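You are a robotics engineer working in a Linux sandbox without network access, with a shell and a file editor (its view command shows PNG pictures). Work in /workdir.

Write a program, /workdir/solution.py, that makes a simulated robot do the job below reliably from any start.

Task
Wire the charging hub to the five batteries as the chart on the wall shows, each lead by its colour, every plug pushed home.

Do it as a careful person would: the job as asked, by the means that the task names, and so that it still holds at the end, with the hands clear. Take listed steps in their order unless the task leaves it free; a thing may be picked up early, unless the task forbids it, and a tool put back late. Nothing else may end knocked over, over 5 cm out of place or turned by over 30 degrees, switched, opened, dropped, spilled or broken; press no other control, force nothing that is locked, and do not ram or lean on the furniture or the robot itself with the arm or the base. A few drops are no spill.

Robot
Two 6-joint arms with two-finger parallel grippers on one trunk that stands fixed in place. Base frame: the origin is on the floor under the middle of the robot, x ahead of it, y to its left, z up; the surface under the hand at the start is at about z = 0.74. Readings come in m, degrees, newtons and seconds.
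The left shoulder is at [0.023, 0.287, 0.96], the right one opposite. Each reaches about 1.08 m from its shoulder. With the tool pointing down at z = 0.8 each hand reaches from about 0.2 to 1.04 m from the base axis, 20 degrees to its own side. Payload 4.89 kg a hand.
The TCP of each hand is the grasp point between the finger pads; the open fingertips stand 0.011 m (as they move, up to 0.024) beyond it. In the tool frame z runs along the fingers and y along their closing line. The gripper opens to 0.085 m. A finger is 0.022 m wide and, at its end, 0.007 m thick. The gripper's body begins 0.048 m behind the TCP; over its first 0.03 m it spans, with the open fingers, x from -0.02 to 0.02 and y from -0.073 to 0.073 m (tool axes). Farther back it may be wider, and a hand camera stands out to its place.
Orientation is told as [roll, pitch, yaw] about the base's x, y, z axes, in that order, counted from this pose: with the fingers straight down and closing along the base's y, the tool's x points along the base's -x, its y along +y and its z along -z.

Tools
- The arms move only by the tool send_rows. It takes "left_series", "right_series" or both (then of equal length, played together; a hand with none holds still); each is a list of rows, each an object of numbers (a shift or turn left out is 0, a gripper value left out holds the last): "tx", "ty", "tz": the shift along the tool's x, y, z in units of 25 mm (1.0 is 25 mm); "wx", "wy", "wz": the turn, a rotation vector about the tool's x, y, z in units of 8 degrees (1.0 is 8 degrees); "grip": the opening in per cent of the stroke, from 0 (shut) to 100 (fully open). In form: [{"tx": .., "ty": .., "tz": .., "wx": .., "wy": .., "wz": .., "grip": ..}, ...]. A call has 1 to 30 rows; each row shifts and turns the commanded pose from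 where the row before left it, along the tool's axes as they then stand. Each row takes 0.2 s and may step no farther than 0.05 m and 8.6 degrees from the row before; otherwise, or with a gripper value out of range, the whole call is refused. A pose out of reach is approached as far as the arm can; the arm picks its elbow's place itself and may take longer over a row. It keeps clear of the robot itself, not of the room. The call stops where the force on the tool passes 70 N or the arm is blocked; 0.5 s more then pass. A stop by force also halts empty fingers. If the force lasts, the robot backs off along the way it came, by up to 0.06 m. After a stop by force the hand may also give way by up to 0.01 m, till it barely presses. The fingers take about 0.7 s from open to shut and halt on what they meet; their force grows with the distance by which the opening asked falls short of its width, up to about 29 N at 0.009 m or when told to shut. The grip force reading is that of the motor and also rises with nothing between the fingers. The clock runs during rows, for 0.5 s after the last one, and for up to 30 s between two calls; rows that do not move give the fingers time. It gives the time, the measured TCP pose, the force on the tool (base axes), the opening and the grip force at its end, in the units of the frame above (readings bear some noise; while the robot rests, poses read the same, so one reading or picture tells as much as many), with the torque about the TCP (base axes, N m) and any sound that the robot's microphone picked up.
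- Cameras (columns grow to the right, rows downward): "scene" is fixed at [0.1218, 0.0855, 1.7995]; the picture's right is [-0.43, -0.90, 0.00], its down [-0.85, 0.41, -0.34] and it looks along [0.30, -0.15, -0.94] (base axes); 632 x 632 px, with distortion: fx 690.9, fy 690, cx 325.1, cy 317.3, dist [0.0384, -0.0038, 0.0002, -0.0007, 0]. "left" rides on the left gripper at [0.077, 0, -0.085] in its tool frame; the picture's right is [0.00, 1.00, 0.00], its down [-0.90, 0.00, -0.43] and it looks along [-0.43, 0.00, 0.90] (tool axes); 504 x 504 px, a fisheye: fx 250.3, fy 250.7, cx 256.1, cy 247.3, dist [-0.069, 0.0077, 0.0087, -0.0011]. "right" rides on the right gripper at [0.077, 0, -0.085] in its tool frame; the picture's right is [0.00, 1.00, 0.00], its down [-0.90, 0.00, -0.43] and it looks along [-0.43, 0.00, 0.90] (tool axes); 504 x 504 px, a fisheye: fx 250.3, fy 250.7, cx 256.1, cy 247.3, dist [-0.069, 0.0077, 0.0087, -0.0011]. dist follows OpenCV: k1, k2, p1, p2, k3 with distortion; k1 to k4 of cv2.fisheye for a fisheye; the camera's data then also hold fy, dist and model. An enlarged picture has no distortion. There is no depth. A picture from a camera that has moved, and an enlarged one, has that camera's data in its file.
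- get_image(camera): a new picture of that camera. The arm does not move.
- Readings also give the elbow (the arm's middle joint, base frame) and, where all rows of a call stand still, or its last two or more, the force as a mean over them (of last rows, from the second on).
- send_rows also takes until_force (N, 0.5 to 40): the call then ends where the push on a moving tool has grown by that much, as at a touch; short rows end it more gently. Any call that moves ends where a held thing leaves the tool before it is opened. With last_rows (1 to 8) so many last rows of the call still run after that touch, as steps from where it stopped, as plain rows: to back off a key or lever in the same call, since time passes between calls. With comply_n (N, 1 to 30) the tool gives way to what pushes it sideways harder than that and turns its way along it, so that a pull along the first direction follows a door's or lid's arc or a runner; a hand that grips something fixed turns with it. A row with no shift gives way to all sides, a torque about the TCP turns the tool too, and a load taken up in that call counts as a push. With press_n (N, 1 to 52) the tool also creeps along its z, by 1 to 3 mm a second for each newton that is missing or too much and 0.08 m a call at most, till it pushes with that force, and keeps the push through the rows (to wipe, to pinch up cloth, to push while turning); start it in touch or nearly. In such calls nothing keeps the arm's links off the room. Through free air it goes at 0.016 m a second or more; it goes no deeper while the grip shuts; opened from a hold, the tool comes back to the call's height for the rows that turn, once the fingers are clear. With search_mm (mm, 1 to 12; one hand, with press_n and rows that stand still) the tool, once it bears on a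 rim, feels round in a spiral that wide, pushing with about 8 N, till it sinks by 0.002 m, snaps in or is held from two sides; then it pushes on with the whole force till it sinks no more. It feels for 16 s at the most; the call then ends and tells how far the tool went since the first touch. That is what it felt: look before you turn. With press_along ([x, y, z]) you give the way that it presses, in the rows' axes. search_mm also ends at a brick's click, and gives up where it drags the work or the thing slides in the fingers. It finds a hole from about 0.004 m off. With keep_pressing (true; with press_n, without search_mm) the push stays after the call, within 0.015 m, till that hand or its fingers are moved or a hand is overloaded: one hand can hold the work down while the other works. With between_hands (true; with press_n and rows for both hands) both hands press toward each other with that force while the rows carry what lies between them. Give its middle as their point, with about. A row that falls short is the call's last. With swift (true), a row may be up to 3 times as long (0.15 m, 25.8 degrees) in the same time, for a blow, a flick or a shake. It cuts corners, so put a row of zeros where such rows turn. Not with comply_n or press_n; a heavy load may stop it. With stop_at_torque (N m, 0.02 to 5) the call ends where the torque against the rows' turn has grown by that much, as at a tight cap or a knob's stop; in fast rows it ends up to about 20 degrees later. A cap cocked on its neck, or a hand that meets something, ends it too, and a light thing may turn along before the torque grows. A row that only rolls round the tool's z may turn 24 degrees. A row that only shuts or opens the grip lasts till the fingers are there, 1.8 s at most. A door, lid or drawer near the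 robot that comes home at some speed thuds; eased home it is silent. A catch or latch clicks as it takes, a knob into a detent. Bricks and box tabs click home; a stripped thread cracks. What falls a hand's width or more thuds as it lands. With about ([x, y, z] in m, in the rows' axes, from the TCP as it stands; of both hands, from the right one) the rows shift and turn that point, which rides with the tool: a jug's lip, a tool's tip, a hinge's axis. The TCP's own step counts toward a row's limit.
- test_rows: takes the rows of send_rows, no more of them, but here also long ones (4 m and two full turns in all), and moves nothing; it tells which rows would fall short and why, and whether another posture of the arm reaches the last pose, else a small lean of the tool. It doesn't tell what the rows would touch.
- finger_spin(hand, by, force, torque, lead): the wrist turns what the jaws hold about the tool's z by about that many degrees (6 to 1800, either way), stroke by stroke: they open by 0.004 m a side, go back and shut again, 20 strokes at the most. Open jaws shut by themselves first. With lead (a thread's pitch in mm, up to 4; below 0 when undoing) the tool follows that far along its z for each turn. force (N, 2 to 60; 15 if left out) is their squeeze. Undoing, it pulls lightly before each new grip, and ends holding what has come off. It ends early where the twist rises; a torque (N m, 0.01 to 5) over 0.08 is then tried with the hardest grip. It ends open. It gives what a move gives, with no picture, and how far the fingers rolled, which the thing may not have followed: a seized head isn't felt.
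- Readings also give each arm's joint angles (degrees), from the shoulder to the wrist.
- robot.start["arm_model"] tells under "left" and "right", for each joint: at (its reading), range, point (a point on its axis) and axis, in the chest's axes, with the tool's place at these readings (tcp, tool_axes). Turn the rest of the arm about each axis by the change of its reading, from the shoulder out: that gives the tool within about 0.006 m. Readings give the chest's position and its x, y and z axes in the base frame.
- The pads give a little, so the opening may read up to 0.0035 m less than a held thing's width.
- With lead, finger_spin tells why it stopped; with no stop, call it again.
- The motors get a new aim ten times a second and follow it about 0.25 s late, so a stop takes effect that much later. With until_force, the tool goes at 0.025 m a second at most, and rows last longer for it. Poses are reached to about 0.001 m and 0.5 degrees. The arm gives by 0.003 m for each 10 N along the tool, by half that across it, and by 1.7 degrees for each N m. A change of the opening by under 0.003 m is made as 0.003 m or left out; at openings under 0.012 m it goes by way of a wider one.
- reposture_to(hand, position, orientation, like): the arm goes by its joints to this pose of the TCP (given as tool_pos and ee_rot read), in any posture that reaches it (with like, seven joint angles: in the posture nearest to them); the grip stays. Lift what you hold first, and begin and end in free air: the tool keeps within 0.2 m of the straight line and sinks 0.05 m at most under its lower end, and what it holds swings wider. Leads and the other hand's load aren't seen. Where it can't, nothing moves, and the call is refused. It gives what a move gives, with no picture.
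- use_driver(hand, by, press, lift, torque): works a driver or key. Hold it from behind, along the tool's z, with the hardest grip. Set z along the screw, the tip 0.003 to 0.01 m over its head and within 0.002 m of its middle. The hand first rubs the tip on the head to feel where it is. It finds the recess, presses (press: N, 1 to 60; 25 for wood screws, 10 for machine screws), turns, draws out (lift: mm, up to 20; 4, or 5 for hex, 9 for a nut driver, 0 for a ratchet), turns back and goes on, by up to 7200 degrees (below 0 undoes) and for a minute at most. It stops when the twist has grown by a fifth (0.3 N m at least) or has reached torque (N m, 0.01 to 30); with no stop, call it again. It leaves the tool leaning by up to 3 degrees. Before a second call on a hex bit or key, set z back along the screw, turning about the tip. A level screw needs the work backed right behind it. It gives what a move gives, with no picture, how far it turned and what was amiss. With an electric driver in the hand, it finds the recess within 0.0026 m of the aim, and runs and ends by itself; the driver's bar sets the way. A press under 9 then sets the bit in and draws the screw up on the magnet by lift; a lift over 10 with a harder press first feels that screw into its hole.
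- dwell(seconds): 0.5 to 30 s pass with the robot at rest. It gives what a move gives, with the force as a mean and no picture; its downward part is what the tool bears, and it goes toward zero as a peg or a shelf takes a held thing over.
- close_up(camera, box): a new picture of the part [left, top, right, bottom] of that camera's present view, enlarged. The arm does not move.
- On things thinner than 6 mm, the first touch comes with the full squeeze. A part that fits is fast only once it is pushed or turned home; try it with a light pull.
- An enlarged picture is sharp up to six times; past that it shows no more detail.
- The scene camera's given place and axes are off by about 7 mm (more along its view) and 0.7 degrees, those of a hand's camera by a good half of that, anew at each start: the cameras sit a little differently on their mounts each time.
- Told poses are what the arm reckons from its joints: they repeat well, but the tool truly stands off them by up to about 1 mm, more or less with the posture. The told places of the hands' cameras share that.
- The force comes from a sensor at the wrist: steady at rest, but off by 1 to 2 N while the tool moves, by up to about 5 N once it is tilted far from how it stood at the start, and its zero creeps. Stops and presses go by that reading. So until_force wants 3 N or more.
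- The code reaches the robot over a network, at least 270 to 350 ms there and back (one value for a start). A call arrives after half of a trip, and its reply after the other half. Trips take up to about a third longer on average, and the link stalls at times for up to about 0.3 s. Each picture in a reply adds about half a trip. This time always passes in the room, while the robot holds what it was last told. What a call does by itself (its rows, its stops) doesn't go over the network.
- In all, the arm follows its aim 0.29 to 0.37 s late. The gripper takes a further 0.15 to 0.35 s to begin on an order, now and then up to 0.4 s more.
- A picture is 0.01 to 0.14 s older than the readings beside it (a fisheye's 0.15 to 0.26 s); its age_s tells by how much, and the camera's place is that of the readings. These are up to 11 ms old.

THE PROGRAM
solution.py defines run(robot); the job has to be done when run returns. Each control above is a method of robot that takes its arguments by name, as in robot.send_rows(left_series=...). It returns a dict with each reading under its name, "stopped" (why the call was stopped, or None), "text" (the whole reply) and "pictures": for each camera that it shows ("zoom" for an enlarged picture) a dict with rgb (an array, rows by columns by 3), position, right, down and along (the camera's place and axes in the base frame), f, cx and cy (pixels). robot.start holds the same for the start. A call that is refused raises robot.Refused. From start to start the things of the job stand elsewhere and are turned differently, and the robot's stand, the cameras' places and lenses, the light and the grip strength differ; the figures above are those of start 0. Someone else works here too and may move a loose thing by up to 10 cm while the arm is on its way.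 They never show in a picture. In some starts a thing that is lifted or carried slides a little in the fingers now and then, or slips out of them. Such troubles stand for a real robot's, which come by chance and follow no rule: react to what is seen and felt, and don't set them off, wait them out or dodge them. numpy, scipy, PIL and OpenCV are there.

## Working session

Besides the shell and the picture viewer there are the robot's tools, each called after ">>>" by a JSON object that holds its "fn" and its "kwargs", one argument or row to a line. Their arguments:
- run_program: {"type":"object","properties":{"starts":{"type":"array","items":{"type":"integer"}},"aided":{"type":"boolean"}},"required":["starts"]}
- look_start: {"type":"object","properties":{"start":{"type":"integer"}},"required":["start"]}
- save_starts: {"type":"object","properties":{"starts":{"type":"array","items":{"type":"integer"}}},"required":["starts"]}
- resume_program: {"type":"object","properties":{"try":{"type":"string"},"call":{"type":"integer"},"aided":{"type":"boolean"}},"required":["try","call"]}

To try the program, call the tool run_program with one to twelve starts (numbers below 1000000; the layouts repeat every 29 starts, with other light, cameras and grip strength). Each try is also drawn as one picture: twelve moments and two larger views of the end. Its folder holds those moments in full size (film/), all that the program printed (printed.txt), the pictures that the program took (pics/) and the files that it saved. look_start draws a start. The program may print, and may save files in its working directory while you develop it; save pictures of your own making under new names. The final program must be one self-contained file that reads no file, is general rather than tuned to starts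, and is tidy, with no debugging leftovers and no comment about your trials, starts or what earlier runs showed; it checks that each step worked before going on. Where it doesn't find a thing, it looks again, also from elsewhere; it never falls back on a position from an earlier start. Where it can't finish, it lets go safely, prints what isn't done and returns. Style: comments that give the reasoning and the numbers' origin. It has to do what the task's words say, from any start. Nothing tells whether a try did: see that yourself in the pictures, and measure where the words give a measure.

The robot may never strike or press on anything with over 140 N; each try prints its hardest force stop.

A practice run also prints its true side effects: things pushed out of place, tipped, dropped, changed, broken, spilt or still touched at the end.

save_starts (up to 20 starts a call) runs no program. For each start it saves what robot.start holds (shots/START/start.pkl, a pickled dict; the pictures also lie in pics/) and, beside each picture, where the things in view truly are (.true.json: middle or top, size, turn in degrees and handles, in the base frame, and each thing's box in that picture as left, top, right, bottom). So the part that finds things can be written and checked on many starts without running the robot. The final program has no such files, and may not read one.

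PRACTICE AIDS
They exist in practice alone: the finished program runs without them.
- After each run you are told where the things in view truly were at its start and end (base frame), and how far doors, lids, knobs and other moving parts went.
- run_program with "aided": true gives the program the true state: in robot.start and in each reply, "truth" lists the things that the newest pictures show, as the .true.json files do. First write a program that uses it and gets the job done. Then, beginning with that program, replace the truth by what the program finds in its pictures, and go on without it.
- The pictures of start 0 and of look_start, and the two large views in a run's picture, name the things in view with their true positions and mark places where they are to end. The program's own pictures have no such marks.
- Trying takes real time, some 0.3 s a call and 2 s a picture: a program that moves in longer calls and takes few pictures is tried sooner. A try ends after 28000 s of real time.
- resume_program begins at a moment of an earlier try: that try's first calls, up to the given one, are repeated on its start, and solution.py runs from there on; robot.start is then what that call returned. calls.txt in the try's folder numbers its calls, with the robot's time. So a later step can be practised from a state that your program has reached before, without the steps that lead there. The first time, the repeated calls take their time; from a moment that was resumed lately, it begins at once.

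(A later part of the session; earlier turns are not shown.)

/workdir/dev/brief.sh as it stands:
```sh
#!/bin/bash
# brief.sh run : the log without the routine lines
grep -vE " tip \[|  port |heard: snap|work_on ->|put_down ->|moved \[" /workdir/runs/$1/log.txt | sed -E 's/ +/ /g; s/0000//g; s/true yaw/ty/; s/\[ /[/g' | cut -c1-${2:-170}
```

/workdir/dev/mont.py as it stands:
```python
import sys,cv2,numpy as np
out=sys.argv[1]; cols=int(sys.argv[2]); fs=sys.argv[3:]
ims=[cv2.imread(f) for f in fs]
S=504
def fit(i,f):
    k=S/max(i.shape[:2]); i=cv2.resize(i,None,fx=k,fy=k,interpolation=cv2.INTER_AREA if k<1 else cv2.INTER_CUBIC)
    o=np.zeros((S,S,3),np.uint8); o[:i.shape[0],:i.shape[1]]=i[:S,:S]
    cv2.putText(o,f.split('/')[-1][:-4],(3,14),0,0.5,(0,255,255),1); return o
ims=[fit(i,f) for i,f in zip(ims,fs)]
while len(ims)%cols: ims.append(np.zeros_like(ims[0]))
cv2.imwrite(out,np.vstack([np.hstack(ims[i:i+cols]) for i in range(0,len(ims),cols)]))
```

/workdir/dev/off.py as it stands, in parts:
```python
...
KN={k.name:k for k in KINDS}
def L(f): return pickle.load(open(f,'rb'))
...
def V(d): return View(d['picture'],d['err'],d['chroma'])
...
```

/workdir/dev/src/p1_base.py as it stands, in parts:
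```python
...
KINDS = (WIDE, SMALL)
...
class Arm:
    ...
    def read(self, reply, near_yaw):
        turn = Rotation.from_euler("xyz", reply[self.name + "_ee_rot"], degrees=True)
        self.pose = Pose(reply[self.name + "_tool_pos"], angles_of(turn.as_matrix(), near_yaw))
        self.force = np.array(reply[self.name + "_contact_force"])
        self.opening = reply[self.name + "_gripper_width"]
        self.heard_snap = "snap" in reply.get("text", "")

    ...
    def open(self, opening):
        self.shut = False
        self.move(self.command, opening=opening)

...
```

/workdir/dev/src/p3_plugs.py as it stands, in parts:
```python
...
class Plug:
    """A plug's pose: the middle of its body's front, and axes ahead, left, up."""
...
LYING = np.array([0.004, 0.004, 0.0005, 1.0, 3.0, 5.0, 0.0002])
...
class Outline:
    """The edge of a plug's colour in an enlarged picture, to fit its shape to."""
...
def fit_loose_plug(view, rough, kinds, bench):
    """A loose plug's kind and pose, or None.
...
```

```bash
cd /workdir && awk '$1==328,0' runs/023_start11/log.txt | sed -E 's/ +/ /g; s/0000//g' | cut -c1-170 | grep -vE "work_on ->|survey|put_down ->" | head -150
```

```text
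 328 532.2 close -> 0.0129 31.5000 z 3.6000
 329 533.7 plug_in right <red small [ 5.3 -0. -23.1] a[ 0. 0.5 -1.1]>
 332 543.2 carry -> True <[ 403.3 -263.7 798.6] [-0.6 -0.5 1.1]>
 333 543.2 fit v091_measure_hold <red small [ 411.3 -263.6 775.4] a[-1.1 -0.7 1.5]> 0.8700 moved [2. 0.8 0.2] err [ 3.3 0.5 -4.7] true yaw -1. tilt 88 (0.7740, 0.7850)
 333 543.2 port [ 0. -0.29 0.32]
 334 545.0 True tip [-5.8 0.6 0.2] [-0.3 0.4 -0. ] F [ 0.4 0.3 -0.4] 0.0129
 335 546.1 True tip [-2.9 -0. 0.2] [-0.3 0.4 -0. ] F [ 0.3 0.2 -0.6] 0.0129
 336 549.1 12 False tip [ 3. -0. -0.4] [-0.1 0.5 -0.7] F [-0.4 0.8 -0.3] 0.0129
 337 552.9 31 False tip [ 7.4 -0.2 -3.8] [-0. 0.5 -2. ] F [-30. 0.6 1.2] 0.0129
 338 554.0 True tip [ 7.4 -0.2 -3.8] [-0. 0.5 -2. ] F [-29.6 0.5 0.6] 0.0129
 339 556.7 6 False tip [ 5.9 -0.4 -1.2] [-0.1 0.5 -0.2] F [ 0.4 0.4 -0.4] 0.0129
 341 559.6 plug_in -> True
 341 559.6 inspect
 344 563.3 fit v092_check_port <red wide [426.8 121.1 776.6] a[-0.3 -0.9 1. ]> 0.8400 moved [ 4.1 -0.1 0.3] err [-0.7 0.1 0.6] true yaw 0. tilt 90 (0.7710, 0.7810)
 345 563.3 fit v093_check_port <blue wide [426.9 83.2 776.7] a[-0.2 0.8 2.2]> 0.6700 moved [ 4.1 -0. 0.7] err [-0.6 0.2 0.7] true yaw 0. tilt 90 (0.7710, 0.7810)
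 346 563.3 fit v094_check_port <yellow wide [426.9 44.9 776.6] a[0.7 0.6 0.4]> 0.9000 moved [ 4.1 -0.1 0.1] err [ 0.4 -0.1 0.5] true yaw 1. tilt 89 (0.7710, 0.7810)
 347 563.3 fit v095_check_port <green wide [427.1 7.1 776.6] a[ 0.4 -1.5 2. ]> 0.8900 moved [4.1 0.1 0.6] err [0.6 0.1 0.6] true yaw 0. tilt 90 (0.7710, 0.7810)
 348 563.3 fit v096_check_port <orange wide [427.2 -30.9 776.5] a[0.3 0.9 0.7]> 0.8800 moved [ 4.1 -0. 0.2] err [-0.3 0.1 0.5] true yaw 0. tilt 90 (0.7710, 0.7810)
 349 563.3 fit v097_check_port <blue small [ 429.1 -152.2 775.7] a[-0.9 -1.2 0.6]> 0.8300 moved [ 4.3 -0.1 0. ] err [ 2.1 0.8 -0.3] true yaw 0. tilt 90 (0.7710, 0.7810)
 350 563.3 fit v098_check_port <green small [ 428.3 -208.2 775.7] a[-0.7 1.5 0.4]> 0.7800 moved [ 4.1 -0. 0. ] err [ 1.3 0.9 -0.3] true yaw 0. tilt 90 (0.7710, 0.7810)
 351 563.3 fit v099_check_port <red small [ 425.1 -266.5 777. ] a[-6.2 0.1 3.4]> 0.2000 moved [ 1.4 -3.8 2.1] err [ 7.1 2.7 28.9] true yaw 0. tilt 78 (0.7390, 0.7580)
 352 563.3 fit v100_check_port <orange small [ 427.2 -320.1 775.9] a[-0.8 -0.4 -0.6]> 0.8700 moved [ 4.3 -0. -0.1] err [ 0.2 0.9 -0.1] true yaw 0. tilt 90 (0.7710, 0.7810
 353 563.3 fit v101_check_port <yellow small [ 426.5 -375.9 775.2] a[-2. 0.3 0.9]> 0.8400 moved [ 4.2 -0.1 -0.3] err [-0.5 1.2 -0.8] true yaw -1. tilt 91 (0.7710, 0.7810)
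 353 563.3 inspect -> False
 356 571.9 work_on <red small [ 418.5 -269.1 746.2] a[-6. 0. -0.]>
 359 576.4 loose v104_examine <red small [ 420. -267.9 744.6] a[ 0.1 0.7 -8.4]> 0.8800 err [ 2. 1.1 -3.2] true yaw 0. tilt 78 (0.7390, 0.7580)
 362 582.2 touch_down -> -0.0002 right <[ 414. -267.9 764.2] [0.1 0. 0. ]>
 363 583.7 close -> 0.0133 31.6000 z 0.
 364 585.2 plug_in right <red small [ 5.4 -0. -19.7] a[ 0. 0.3 -8.7]>
 367 591.1 carry -> True <[ 400.8 -263.7 793.1] [-0.6 -0.3 8.7]>
 368 591.1 fit v105_measure_hold <red small [ 410.4 -263.1 774.6] a[-0.6 -2. -0.9]> 0.8800 moved [ 1.7 1.1 -0.3] err [ 4.4 0.9 -3.4] true yaw 0. tilt 87 (0.7720, 0.7840)
 368 591.1 port [ 0. -0.19 0.32]
 369 592.9 True tip [-5.2 0.3 0.1] [-0.7 1.8 9.7] F [0.1 0.5 0.1] 0.0133
 370 594.0 True tip [-3.9 0.4 0.3] [-0.7 1.8 9.7] F [0. 0.8 0.2] 0.0133
 371 597.2 12 False tip [3.6 0.1 0.3] [-0.7 1.8 9.7] F [-0.8 0.6 0.2] 0.0133
 372 600.9 31 False tip [ 8.1 0.3 -3.6] [-0.4 1.8 8.1] F [-29.6 -0.1 0.1] 0.0129
 373 602.0 True tip [ 8.1 0.3 -3.6] [-0.4 1.8 8.1] F [-29.6 -0.1 0.7] 0.0129
 374 604.9 6 False tip [ 6.1 -0.7 -0.7] [-0.7 1.9 9.7] F [ 0.5 0.2 -0.4] 0.0129
 376 607.9 plug_in -> True
 376 607.9 inspect
 379 611.5 fit v106_check_port <red wide [426.7 120.9 776.5] a[-0.5 -0.7 1.2]> 0.8500 moved [ 4. -0.4 0.3] err [-0.8 -0.1 0.5] true yaw 0. tilt 90 (0.7710, 0.7810)
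 380 611.5 fit v107_check_port <blue wide [426.9 83. 776.6] a[-0.2 1.1 2. ]> 0.6700 moved [ 4.1 -0.2 0.6] err [-0.6 0. 0.6] true yaw 0. tilt 90 (0.7710, 0.7810)
 381 611.5 fit v108_check_port <yellow wide [426.7 44.6 776.6] a[0.8 0.2 0.2]> 0.9100 moved [ 3.9 -0.3 0.1] err [ 0.2 -0.4 0.6] true yaw 1. tilt 89 (0.7710, 0.7810)
 382 611.5 fit v109_check_port <green wide [426.9 6.9 776.6] a[ 0.4 -1.4 1.8]> 0.9000 moved [ 4. -0.1 0.6] err [ 0.4 -0.1 0.6] true yaw 0. tilt 90 (0.7710, 0.7810)
 383 611.5 fit v110_check_port <orange wide [427. -31.1 776.7] a[0.5 1.1 0.9]> 0.8700 moved [ 4. -0.1 0.4] err [-0.5 -0.1 0.7] true yaw 0. tilt 90 (0.7710, 0.7810)
 384 611.5 fit v111_check_port <blue small [ 429.1 -152.3 775.7] a[-0.8 -1.1 0.3]> 0.8300 moved [ 4.3 -0.1 -0. ] err [ 2.1 0.8 -0.3] true yaw 0. tilt 90 (0.7710, 0.7810)
 385 611.5 fit v112_check_port <green small [ 428.4 -208.1 775.8] a[-0.8 1.5 0.7]> 0.8000 moved [4.2 0. 0.2] err [ 1.4 0.9 -0.3] true yaw 0. tilt 90 (0.7710, 0.7810)
 386 611.5 fit v113_check_port <red small [ 423.6 -264.1 775.8] a[-0.6 0. 0. ]> 0. moved [0. 0. 0.] err [11.6 3.9 27.8] true yaw 3. tilt 77 (0.7390, 0.7580)
 387 611.5 fit v114_check_port <orange small [ 427.2 -320.2 775.8] a[-1. -0.2 -1. ]> 0.8600 moved [ 4.3 -0.1 -0.2] err [ 0.3 0.9 -0.2] true yaw 0. tilt 90 (0.7710, 0.7810
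 388 611.5 fit v115_check_port <yellow small [ 426.6 -375.8 775.3] a[-1.9 0.1 1. ]> 0.8400 moved [ 4.3 0. -0.2] err [-0.4 0.2 -0.8] true yaw -1. tilt 91 (0.7710, 0.7810)
 388 611.5 inspect -> False
 391 619.7 work_on <red small [ 412.7 -268. 746.2] a[-3. 0. -0.]>
 394 623.9 loose v118_examine <red small [ 413.9 -266.8 744.5] a[ 2.2 0.3 -9.6]> 0.8800 err [ 1.9 1.1 -3.1] true yaw 3. tilt 77 (0.7390, 0.7580)
 397 629.7 touch_down -> -0.0002 right <[ 408. -267.1 764.2] [2.2 0. 0. ]>
 398 631.4 close -> 0.0129 31.3000 z -0.1000
 399 632.9 plug_in right <red small [ 5.8 -0. -19.6] a[ 0. 0.1 -9.6]>
 402 639.0 carry -> True <[ 400.1 -263.8 792.7] [-0.6 -0.1 9.6]>
 403 639.0 fit v119_measure_hold <red small [ 410.2 -262.7 774.2] a[-0.9 -0.8 -1. ]> 0.8700 moved [ 1. 0.9 -0.7] err [ 3.2 1.3 -2.7] true yaw -1. tilt 87 (0.7710, 0.7830)
 403 639.0 port [ 0. -0.09 0.1 ]
 404 640.9 True tip [-5.6 0.3 -0.1] [-0.5 0.4 10.8] F [ 0.2 -0.2 -0.3] 0.0129
 405 642.0 True tip [-3.4 -0.5 -0.6] [-0.5 0.4 10.7] F [ 0. 0. -0.4] 0.0129
 406 644.9 12 False tip [ 3.1 -0.6 0.4] [-0.5 0.4 10.7] F [-1.1 0.3 -0.1] 0.0129
 407 648.6 31 False tip [ 7.8 -0.7 -3.4] [-0.4 0.3 9.2] F [-29.7 -0.5 -0.5] 0.0129
 408 649.7 True tip [ 8. -0.5 -3.5] [-0.4 0.2 9.1] F [-29.8 -2. -1.8] 0.0129
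 409 652.6 6 False tip [ 4.9 -0.6 -1. ] [-0.5 0.4 10.8] F [0.3 0.1 0. ] 0.0129
 411 656.0 plug_in -> True
 411 656.0 inspect
 414 659.7 fit v120_check_port <red wide [426.7 121. 776.6] a[-0.4 -0.9 1.2]> 0.8500 moved [ 4. -0.3 0.3] err [-0.8 0. 0.6] true yaw 0. tilt 90 (0.7710, 0.7810)
 415 659.7 fit v121_check_port <blue wide [426.8 83.1 776.7] a[-0.3 1.1 2.5]> 0.6700 moved [ 4. -0.2 0.8] err [-0.7 0.1 0.7] true yaw 0. tilt 90 (0.7710, 0.7810)
 416 659.7 fit v122_check_port <yellow wide [426.8 44.8 776.6] a[0.9 0.7 1. ]> 0.9000 moved [ 3.9 -0.2 0.3] err [ 0.3 -0.2 0.6] true yaw 1. tilt 89 (0.7710, 0.7810)
 417 659.7 fit v123_check_port <green wide [426.9 7. 776.6] a[ 0.4 -1.6 1.8]> 0.9000 moved [ 4. -0.1 0.5] err [0.4 0. 0.5] true yaw 0. tilt 90 (0.7710, 0.7810)
 418 659.7 fit v124_check_port <orange wide [427. -30.9 776.6] a[0.5 1.2 0.9]> 0.8700 moved [4. 0. 0.3] err [-0.5 0.1 0.6] true yaw 0. tilt 90 (0.7710, 0.7810)
 419 659.7 fit v125_check_port <blue small [ 429.3 -152.4 775.7] a[-1. -1.4 0.6]> 0.8400 moved [ 4.5 -0.3 0.1] err [ 2.3 0.7 -0.3] true yaw 0. tilt 90 (0.7710, 0.7810)
 420 659.7 fit v126_check_port <green small [ 428.6 -208.2 775.7] a[-0.7 1.5 0.5]> 0.7900 moved [ 4.4 -0.1 0.1] err [ 1.6 0.8 -0.3] true yaw 0. tilt 90 (0.7710, 0.7810)
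 421 659.7 fit v127_check_port <red small [ 425.6 -266.1 776.9] a[-5. -0.3 2.7]> 0.1900 moved [ 2. -3.1 1.8] err [10.7 3.1 28.8] true yaw 3. tilt 77 (0.7380, 0.7580)
 422 659.7 fit v128_check_port <orange small [ 427.4 -320.3 775.8] a[-0.9 -0.4 -0.8]> 0.8600 moved [ 4.5 -0.2 -0.2] err [ 0.4 0.8 -0.1] true yaw 0. tilt 90 (0.7710, 0.781
 423 659.7 fit v129_check_port <yellow small [ 426.8 -376. 775.3] a[-1.9 -0.1 1. ]> 0.8400 moved [ 4.5 -0.2 -0.2] err [-0.2 0.1 -0.8] true yaw -1. tilt 91 (0.7710, 0.7810
 423 659.7 inspect -> False
 426 669.0 work_on <red small [ 415.9 -268.4 746.2] a[0. 0. 0.]>
 429 673.6 loose v132_examine <red small [ 417. -267.6 744.5] a[ 2.3 -0.1 -10.2]> 0.8800 err [ 2. 1.3 -3.1] true yaw 3. tilt 77 (0.7380, 0.7580)
 432 679.7 touch_down -> -0.0002 right <[ 411.1 -267.9 764.2] [2.3 0. 0. ]>
 433 681.2 close -> 0.0129 31.3000 z 0.
 434 682.7 plug_in right <red small [ 6.2 -0. -19.7] a[ 0. -0. -10.3]>
 437 688.8 carry -> True <[ 399.4 -263.8 792.5] [-0.7 0. 10.3]>
 438 688.8 fit v133_measure_hold <red small [ 410.3 -262.9 774.2] a[-0.8 -0.4 -0.9]> 0.8600 moved [ 1. 0.5 -0.6] err [ 3.3 1.1 -2.8] true yaw -1. tilt 87 (0.7710, 0.7830)
 438 688.8 port [ 0. -0.32 0.08]
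 439 690.6 True tip [-6. -0.6 -0.5] [-0.6 0.7 11. ] F [ 0.4 0.2 -0.4] 0.0129
 440 691.7 True tip [-2.8 1.2 0.4] [-0.5 0.7 10.9] F [ 0. 0.2 -0.2] 0.0129
 441 694.6 12 False tip [3.1 0.7 0. ] [-0.5 0.7 10.9] F [-0.8 0.5 -0.4] 0.0129
 442 698.4 31 False tip [ 7.9 0.6 -3.4] [-0.3 0.6 9.2] F [-30.4 -0.2 -1.8] 0.0129
 443 699.5 True tip [ 8. 0.6 -3.5] [-0.3 0.6 9.2] F [-30.3 0.3 -2.2] 0.0129
 444 702.3 6 False tip [ 5.1 0.5 -0.5] [-0.5 0.7 11. ] F [0.6 0.6 0. ] 0.0129
 446 705.9 plug_in -> True
 446 705.9 inspect
 449 709.6 fit v134_check_port <red wide [426.9 121.2 776.5] a[-0.4 -0.4 1.2]> 0.8500 moved [ 4.1 -0.1 0.3] err [-0.6 0.2 0.5] true yaw 0. tilt 90 (0.7710, 0.7810)
 450 709.6 fit v135_check_port <blue wide [426.9 83.2 776.7] a[-0.2 0.9 2.1]> 0.6700 moved [ 4.1 -0. 0.7] err [-0.6 0.2 0.7] true yaw 0. tilt 90 (0.7710, 0.7810)
 451 709.6 fit v136_check_port <yellow wide [426.8 44.9 776.8] a[0.9 0.2 0.4]> 0.9000 moved [ 3.9 -0.1 0.3] err [0.3 0.8 0.8] true yaw 1. tilt 90 (0.7710, 0.7810)
 452 709.6 fit v137_check_port <green wide [427. 7.2 776.6] a[ 0.3 -1.3 1.7]> 0.9000 moved [4.1 0.1 0.5] err [0.5 0.2 0.6] true yaw 0. tilt 90 (0.7710, 0.7810)
 453 709.6 fit v138_check_port <orange wide [427.1 -30.9 776.5] a[0.4 0.8 0.6]> 0.8700 moved [ 4. -0. 0.1] err [-0.4 0.1 0.5] true yaw 0. tilt 90 (0.7710, 0.7810)
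 454 709.6 fit v139_check_port <blue small [ 429.1 -152. 775.8] a[-0.8 -1. 0.4]> 0.8400 moved [4.3 0.1 0.1] err [ 2.1 1. -0.2] true yaw 0. tilt 90 (0.7710, 0.7810)
 455 709.6 fit v140_check_port <green small [ 428.4 -207.9 775.7] a[-0.7 1.7 0.5]> 0.7900 moved [4.2 0.2 0.1] err [ 1.4 1.1 -0.3] true yaw 0. tilt 90 (0.7710, 0.7810)
 456 709.6 fit v141_check_port <red small [ 424.6 -265.2 776.4] a[-5.7 0.7 2.8]> 0.2400 moved [ 1. -2.4 1.3] err [ 4.6 2. 21.3] true yaw 5. tilt 87 (0.7480, 0.7620)
 457 709.6 fit v142_check_port <orange small [ 427.2 -320. 775.9] a[-0.9 -0.2 -0.8]> 0.8700 moved [ 4.3 0.1 -0.1] err [ 0.2 1. -0.1] true yaw 0. tilt 90 (0.7710, 0.7810)
 458 709.6 fit v143_check_port <yellow small [ 426.6 -375.7 775.3] a[-1.8 0.1 1. ]> 0.8400 moved [ 4.2 0.1 -0.3] err [-0.4 0.3 -0.8] true yaw -1. tilt 91 (0.7710, 0.7810)
 458 709.6 inspect -> False
 461 719.1 work_on <red small [ 424.3 -264.7 746.2] a[6. 0. 0.]>
 464 723.5 loose v146_examine <red small [ 425.1 -266.7 744.8] a[ 5.4 1.3 -1.8]> 0.9000 err [ 5.1 0.1 -10.1] true yaw 5. tilt 87 (0.7480, 0.7620)
 467 729.5 touch_down -> -0.0006 right <[ 418.6 -262.2 767.3] [ 5.4 -13. 0. ]>
 468 731.2 close -> 0.0148 32. z 2.4000
 473 736.1 work_on <red small [ 425.4 -263.3 746.2] a[3. 0. 0.]>
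 476 739.8 loose v149_examine <red small [ 426.8 -264.4 744.8] a[ 4.1 1.4 -1. ]> 0.9100 err [ 5.8 1.5 -10.2] true yaw 4. tilt 87 (0.7480, 0.7620)
 479 742.5 work_on <red small [ 425.1 -263.1 746.2] a[3. 0. 0.]>
 479 742.5 move_aside <red small [ 425.1 -263.1 746.2] a[3. 0. 0.]>
 479 742.5 move_aside -> False
 479 742.5 drag_out <red small [ 425.1 -263.1 746.2] a[3. 0. 0.]>
 482 746.6 loose v152_examine <red small [ 425.7 -264.6 744.8] a[4.1 1.2 0.6]> 0.9200 err [ 4.7 1.3 -10.2] true yaw 4. tilt 87 (0.7480, 0.7620)
 485 751.6 touch_down -> 0.0077 right <[ 421.6 -264.6 773.2] [0. 0. 0.]>
 486 752.9 drag_out -> True
 489 754.8 work_on <red small [ 424.6 -264.4 746.2] a[3. 0. 0.]>
 492 758.7 loose v155_examine <red small [ 425. -265.5 744.9] a[ 4.5 -0.3 3.8]> 0.9100 err [ 4. 0.3 -9.3] true yaw 5. tilt 89 (0.7490, 0.7590)
 495 764.7 touch_down -> -0.0008 right <[ 418.6 -260.7 767.3] [ 4.5 -13. 0. ]>
 496 766.2 close -> 0.0129 31.7000 z 2.3000
 497 767.7 plug_in right <red small [ 5.9 0.2 -22.1] a[-0.9 6.5 3.8]>
 500 773.5 carry -> True <[ 404.6 -261.7 797.6] [ 0.2 -6.4 -3.9]>
 501 773.5 fit v156_measure_hold <red small [ 411.4 -263.2 775.6] a[ 0.6 -6.3 5.6]> 0.9200 moved [2.1 1.2 2. ] err [ 6.4 0.7 -8.6] true yaw 0. tilt 87 (0.7780, 0.7910)
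 501 773.5 port [0. 0.11 0.49]
 501 773.5 plug_in -> False
 501 773.5 put_down right <red small [ 5.9 0.2 -22.1] a[-0.9 6.5 3.8]> <red small [ 424.6 -264.4 746.2] a[3. 0. 0.]>
 504 785.6 carry -> True <[ 356.9 -240.1 785.1] [-96.1 0.1 -3.8]>
 510 796.2 work_on <red small [ 368.7 -250.7 746.2] a[-72. 0. -0.]>
 513 801.3 loose v159_examine <red small [ 367.7 -254.9 744.5] a[-63.2 -0.5 -21.9]> 0.8600 err [ 0.8 -2.3 -5.8] true yaw -63. tilt 65 (0.7370, 0.7650)
 516 807.4 touch_down -> -0.0001 right <[ 365.2 -249.9 764.2] [-63.2 0. 0. ]>
 517 809.1 close -> 0.0129 32. z 0.1000
 518 810.6 plug_in right <red small [ 5. -0. -19.8] a[ 0. -0.2 -21.9]>
 521 820.1 carry -> True <[ 397. -263.9 789. ] [-0.6 0.2 21.9]>
 522 820.1 fit v160_measure_hold <red small [ 412. -263.7 773.2] a[-1.4 -0.9 -1. ]> 0.8300 moved [3.4 0.2 0.2] err [ 8. 0.3 -3.8] true yaw -1. tilt 87 (0.7720, 0.7830)
 522 820.1 port [ 0. -0.47 0.26]
 523 821.9 True tip [-6.8 0. -0.2] [-0.1 1. 23. ] F [ 0.1 0.5 -0.2] 0.0129
 524 823.0 True tip [-2.4 0.9 -0.3] [-0.1 1. 23. ] F [-0.3 0.4 -0.1] 0.0129
 525 826.4 12 False tip [ 7.3 0. -0.9] [-0.1 1. 23. ] F [-1.2 0.3 0.5] 0.0129
 526 829.6 31 False tip [ 8.8 0.1 -1.1] [-0. 0.9 22.2] F [0. 0.1 0.1] 0.0129
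 527 832.5 6 True tip [-6.6 -0.1 -0.1] [-0.1 1. 22.6] F [0.1 0.6 0. ] 0.0129
 528 833.6 True tip [-6.4 -0. 4.3] [-0. 1.1 23.1] F [ 0. 0.8 -0.1] 0.0129
 529 836.9 4. True tip [7.9 0.4 4.3] [-0. 1.1 23.1] F [0. 0.4 0.1] 0.0129
 530 836.9 fit v161_measure_hold <red small [ 421.2 -263.4 783.7] a[-0.4 -0. 0.3]> 0.8500 moved [-7.7 0.5 3.5] err [ 1.2 1.6 -0.3] true yaw 0. tilt 90 (0.7800, 0.7890)
 531 838.7 True tip [-4.9 0.2 7.9] [-0. 1.1 23.1] F [0.1 0.5 0.2] 0.0129
 532 839.8 True tip [-6. 0.2 0.3] [-0. 1.1 23.2] F [0. 0.2 0.4] 0.0129
 533 840.9 True tip [-3.1 0.6 -0.8] [-0. 1.1 23.1] F [-0.2 0.2 0. ] 0.0129
 534 843.6 12 False tip [3.6 0.4 0.1] [ 0.1 1.2 22.8] F [-1. 0.3 0.2] 0.0129
 [call 535 t 847.7] ['heard: snap']
```

```bash
cd /workdir && python dev/mont.py v/a.png 3 runs/023_start7/v099_examine.jpg runs/023_start7/v100_examine.jpg runs/023_start7/v090_examine.jpg runs/023_start7/v093_examine.jpg runs/023_start7/v046_examine.jpg runs/023_start7/v092_look_right.jpg; python - <<'E'
exec(open('/workdir/dev/off.py').read())
d=L('/workdir/runs/023_start7/v099_examine.pkl'); v=V(d); g=d['guess']; rough=Plug(g[0],KN[g[1]],g[2],g[3]); print(d['kinds'],g[1],d['pose'])
f=Outline.fit
def ff(s,guess,spread,contact=None):
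    p,sh=f(s,guess,spread,contact); print(p.kind.name,'LY' if spread is LYING else 'TU',p.middle,round(p.roll),round(p.pitch),round(sh,2)); return p,sh
Outline.fit=ff
fit_loose_plug(v,rough,list(KINDS),d['bench'])
E
```

```text
['wide', 'small'] wide (array([0.2128, 0.2691, 0.8648]), array([89.979 ,  7.8554, 26.9733]))
wide LY [0.2097 0.2829 0.7443] 0 0 0.89
small LY [0.2098 0.2819 0.745 ] -1 -11 0.89
```

View /workdir/v/a.png

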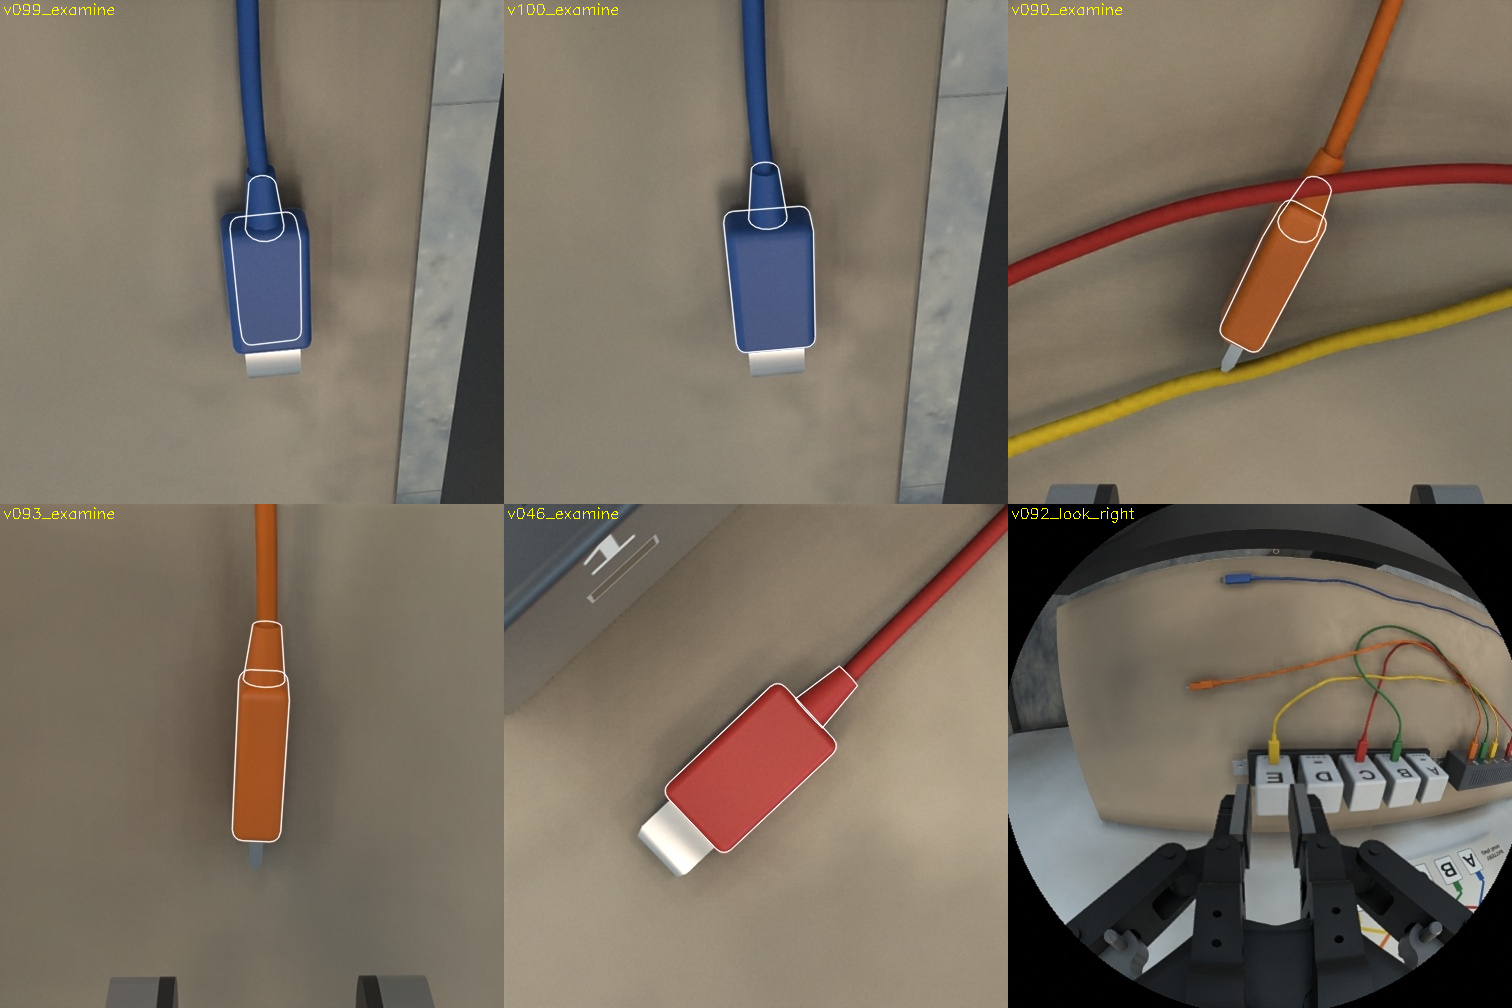

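```bash
cd /workdir && cp -r dev/src dev/src_023 && cat dev/cover.py && dev/brief.sh 023_start9 200 | grep -vE "carry -> True|plug_in|fit v" | awk '$1>=85 && $1<=260' | cut -c1-190
```

```text
exec(open('/workdir/dev/off.py').read())
import json
ST=L('/workdir/dev/stations.pkl')
def true_job(n):
    j=Job(types.SimpleNamespace(start=L(f'/workdir/shots/{n}/start.pkl')))
    x,y=ST[n]
    j.ports={WIDE:row_of_ports(WIDE,np.array([x,y,0.776])),SMALL:row_of_ports(SMALL,np.array([x,y-0.310,0.776]))}
    j.middle=np.mean([p[2] for p in j.ports.values()],axis=0); j.bench=0.74
    T={}
    for f in ('scene','left','right'):
        T.update({t['name']:t for t in json.load(open(f'/workdir/shots/{n}/pics/000_{f}.true.json'))['things']})
    plugs=[]
    for name,t in T.items():
        if name.endswith('plug'):
            c,k,_=name.split(); k=KN[k]; h=(t['yaw']+270)%360-180; ax=turned(h)
            front=np.array(t['centre'])+(40-k.blade*1000)/2000*ax[:,0]; front[2]=0.7445
            plugs.append(Plug(c,k,front,ax))
    return j,plugs
if __name__=='__main__':
  for n in range(29):
    j,plugs=true_job(n); out=[]
    for p in plugs:
        g=[x for x in j.grips(p) if x[0] is j.arms[p.kind]]
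        if not g: out.append(f'{p.colour[0]}{p.kind.name[0].upper()}({p.middle[0]:.3f},{p.middle[1]:.2f},d{j.distance_to_face(p)*1000:.0f},h{p.heading:.0f}{",other arm" if j.grips(p) else ""})')
    print(n,ST[n][0].round(2),len(plugs),' '.join(out))
 85 128.1 NO REACH left <[397.9 209.5 768.2] [127. 0. -30.]> (row 6 (row 6: the arm would meet the robot's body; short by 0.003 m and 3.0 degrees; another posture of the arm reaches the last
 88 136.9 loose v033_examine <yellow wide [402.8 207.3 744.4] a[101. 0. -1.]> 0.6900 err [-0.1 -0.2 0.4] ty 101. tilt 90 (0.7400, 0.7490)
 89 136.9 NO REACH left <[398.3 213.6 768.2] [126. 0. -30.]> (row 2 (row 2: the arm would meet the robot's body; short by 0.009 m and 7.0 degrees; another posture of the arm reaches the last
 92 145.4 touch_down -> -0.0003 left <[398.9 209.9 768.2] [146. 0. -20.]>
 93 147.7 close -> 0.0208 23.8000 z 7.4000
 94 149.4 MOVE FAILED lift left <[395.8 200. 854.6] [146.2 0.1 -20.2]> <[396.1 199.4 864.9] [146.1 0. -20.1]> [0.4 0.4 0.9]
 94 149.4 put_down left <yellow wide [4.1 0. -27.2] a[-0. -0.1 19.3]> <yellow wide [402.8 207.3 744.4] a[101. 0. -1.]>
 96 152.8 move_aside -> True
 99 158.4 survey v035 real 274 rW(-93,420,96) rS(-32,-124,-87) yW(-40,196,117) yS(-56,-333,-87) gW(-53,318,69) gS(-135,-221,-96) bW(-210,252,87) bS(-242,-294,-96) 
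 99 158.4 work_on <green small [305.5 -221.5 745.9] a[-96. 0. -0.]>
 102 164.6 loose v036_examine <green small [305.9 -221.9 744.3] a[-96.5 0.1 -0.3]> 0.8700 err [-0.9 0.1 0.3] ty -96. tilt 90 (0.7400, 0.7490)
 105 171.1 touch_down -> 0.0002 right <[306.5 -215.9 763.9] [-96.5 0. 0. ]>
 106 172.7 close -> 0.0127 24. z 0.5000
 117 194.2 MOVE FAILED let_go right <[430.4 -60.5 865.2] [0.3 1.4 0.2]> <[422.4 -59.8 864.9] [0.3 1.4 -1. ]> [-0.5 -0.1 -0.5]
 120 196.4 survey v039 real 353 rW(-92,420,93) rS(-32,-124,-90) yW(-40,196,117) yS(-56,-333,-90) gW(-55,308,78) bW(-210,252,87) bS(-241,-294,-96) 
 120 196.4 work_on <yellow small [385. -333.3 745.9] a[-90. 0. -0.]>
 123 202.3 loose v040_examine <yellow small [386.6 -334.2 744.3] a[-87.3 -0.1 -0.5]> 0.8700 err [-1.5 0.8 0.3] ty -87. tilt 90 (0.7400, 0.7490)
 126 208.7 touch_down -> 0.0003 right <[386.3 -328.2 763.9] [-87.3 0. 0. ]>
 127 210.3 close -> 0.0133 23.9000 z 0.4000
 141 233.9 survey v043 real 426 rW(-93,420,96) rS(-32,-124,-87) yW(-40,193,105) gW(-55,308,78) bW(-210,252,87) bS(-241,-294,-96) 
 141 233.9 work_on <yellow wide [401.1 193.3 745.9] a[105. 0. 0.]>
 143 233.9 survey v045 real 431 rW(-93,420,96) rS(-32,-124,-87) yW(-40,193,105) gW(-55,308,78) bW(-210,252,87) bS(-241,-294,-96) 
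 143 233.9 work_on <yellow wide [401.1 193.2 745.9] a[105. 0. 0.]>
 143 233.9 move_aside <yellow wide [401.1 193.2 745.9] a[105. 0. 0.]>
 144 233.9 NO REACH left <[396.7 198.5 768.2] [130. 0. -30.]> (row 6 (row 6: the arm would meet the robot's body; short by 0.005 m and 5.0 degrees; another posture of the arm reaches the las
 147 244.5 loose v046_examine <yellow wide [401. 196.7 744.4] a[104.4 0. -0.9]> 0.6900 err [-0.8 -0.8 0.4] ty 105. tilt 90 (0.7400, 0.7490)
 148 244.5 NO REACH left <[396.1 202.7 768.2] [129.4 0. -30. ]> (row 2 (row 2: the arm would meet the robot's body; short by 0.012 m and 8.0 degrees; another posture of the arm reaches the l
 151 251.6 touch_down -> -0.0003 left <[397. 199.1 768.2] [149.4 0. -20. ]>
 152 253.9 close -> 0.0328 23.9000 z 4.2000
 153 255.5 MOVE FAILED lift left <[394.7 187.8 857.8] [149.3 0.1 -20. ]> <[395.2 187.8 864.9] [149.4 0.1 -20. ]> [0.1 0.1 0.9]
 153 255.5 put_down left <yellow wide [4.2 0. -23.7] a[-0. -0.1 19.1]> <yellow wide [401. 196.7 744.4] a[104.4 0. -0.9]>
 155 258.7 move_aside -> True
 158 264.3 survey v048 real 469 rW(-93,420,96) rS(-33,-124,-84) yW(-43,181,120) gW(-55,307,75) bW(-210,251,87) bS(-241,-294,-96) 
 158 264.3 work_on <yellow wide [398.3 181.2 745.9] a[120. 0. 0.]>
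 160 264.3 survey v050 real 474 rW(-93,419,96) rS(-33,-124,-84) yW(-43,181,120) gW(-55,307,78) bW(-210,252,87) bS(-241,-294,-93) 
 160 264.3 work_on <blue wide [231. 251.6 745.9] a[87. 0. 0.]>
 163 272.4 loose v051_examine <blue wide [231.7 254. 744.3] a[86.7 0.4 -0.7]> 0.8900 err [-0.3 0.5 0.3] ty 87. tilt 90 (0.7400, 0.7490)
 166 278.9 touch_down -> -0.0005 left <[235.3 247.8 766.8] [86.7 10. 0. ]>
 167 280.6 close -> 0.0177 23.4000 z 2.5000
 181 304.4 survey v054 real 548 rW(-93,420,96) rS(-33,-124,-84) yW(-43,181,120) gW(-55,308,75) bS(-234,-222,-99) 
 181 304.4 work_on <blue small [207.3 -221.8 745.9] a[-99. 0. -0.]>
 184 310.9 loose v055_examine <blue small [206.5 -222.8 744.3] a[-99.4 -0.9 1.5]> 0.8700 err [-1.2 0.2 0.3] ty -99. tilt 90 (0.7400, 0.7490)
 187 317.2 touch_down -> -0.0003 right <[212.7 -217.7 767. ] [-99.4 -13. 0. ]>
 188 318.8 close -> 0.0135 24.1000 z 2.9000
 203 344.1 survey v058 real 618 rW(-92,420,93) rS(-34,-124,-84) yW(-42,181,120) gW(-55,307,78) 
 203 344.1 work_on <red small [407.3 -124.1 745.9] a[-84. 0. -0.]>
 205 344.1 survey v060 real 622 rW(-93,420,96) rS(-34,-124,-84) yW(-42,181,120) gW(-55,307,75) 
 205 344.1 work_on <yellow wide [398.5 181.1 745.9] a[120. 0. 0.]>
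 205 344.1 move_aside <yellow wide [398.5 181.1 745.9] a[120. 0. 0.]>
 208 352.9 loose v061_examine <yellow wide [398.3 184.6 744.4] a[119.3 -0.1 0.1]> 0.9000 err [-0.4 -0.8 0.4] ty 119. tilt 90 (0.7400, 0.7490)
 211 358.8 touch_down -> -0.0003 left <[396. 188.7 768.2] [119.3 0. -20. ]>
 212 360.7 close -> 0.0172 24.2000 z 3.8000
 213 362.3 MOVE FAILED lift left <[399. 182.1 864.6] [119.4 0. -20. ]> <[400.2 181.5 864.9] [119.4 0. -19.9]> [0.4 -0.5 1.1]
 213 362.3 put_down left <yellow wide [3.6 -0. -23.5] a[0. -0. 20.]> <yellow wide [398.3 184.6 744.4] a[119.3 -0.1 0.1]>
 215 365.6 move_aside -> True
 218 370.4 survey v063 real 649 rW(-92,420,93) rS(-35,-124,-81) yW(-33,190,105) gW(-55,307,75) 
 218 370.4 work_on <yellow wide [407.7 190.3 745.9] a[105. 0. 0.]>
 220 370.4 survey v065 real 653 rW(-92,419,93) rS(-35,-124,-84) yW(-33,190,105) gW(-55,307,78) 
 220 370.4 work_on <red small [405.6 -124.4 745.9] a[-84. 0. -0.]>
 220 370.4 move_aside <red small [405.6 -124.4 745.9] a[-84. 0. -0.]>
 220 370.4 move_aside -> False
 220 370.4 drag_out <red small [405.6 -124.4 745.9] a[-84. 0. -0.]>
 223 377.2 loose v066_examine <red small [407.1 -124. 744.3] a[-81.5 0.1 -0.8]> 0.8800 err [-1.2 1. -0.6] ty -81. tilt 88 (0.7400, 0.7500)
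 226 383.6 touch_down -> 0.0001 right <[411.1 -124. 772.9] [0. 0. 0.]>
 229 393.6 drag_out -> True
 232 395.6 survey v068 real 699 rW(-93,420,96) rS(-64,-124,-84) yW(-33,190,105) gW(-55,307,75) 
 232 395.6 work_on <yellow wide [407.5 189.5 745.9] a[105. 0. 0.]>
 232 395.6 tow <yellow wide [407.5 189.5 745.9] a[105. 0. 0.]>
 239 409.5 touch_down -> 0.0001 left <[421.4 63.7 763.9] [-95. 0. 0.]>
 240 411.1 close -> 0.0029 23.6000 z 0.2000
 244 423.5 tow -> True
 247 428.7 survey v071 real 780 rW(-93,420,96) rS(-110,-103,-57) yW(-81,144,36) gW(-55,307,78) 
 247 428.7 work_on <yellow wide [359.4 143.9 745.9] a[36. 0. 0.]>
 250 433.7 loose v072_examine <yellow wide [363.4 146.8 744.3] a[33.6 -0.1 -4.6]> 0.9100 err [1. -0.4 -1.7] ty 34. tilt 83 (0.7390, 0.7540)
 253 439.7 touch_down -> 0.0034 left <[358.5 143.5 763.9] [33.6 0. 0. ]>
 254 441.3 close -> 0.0169 23.6000 z 3.6000
```

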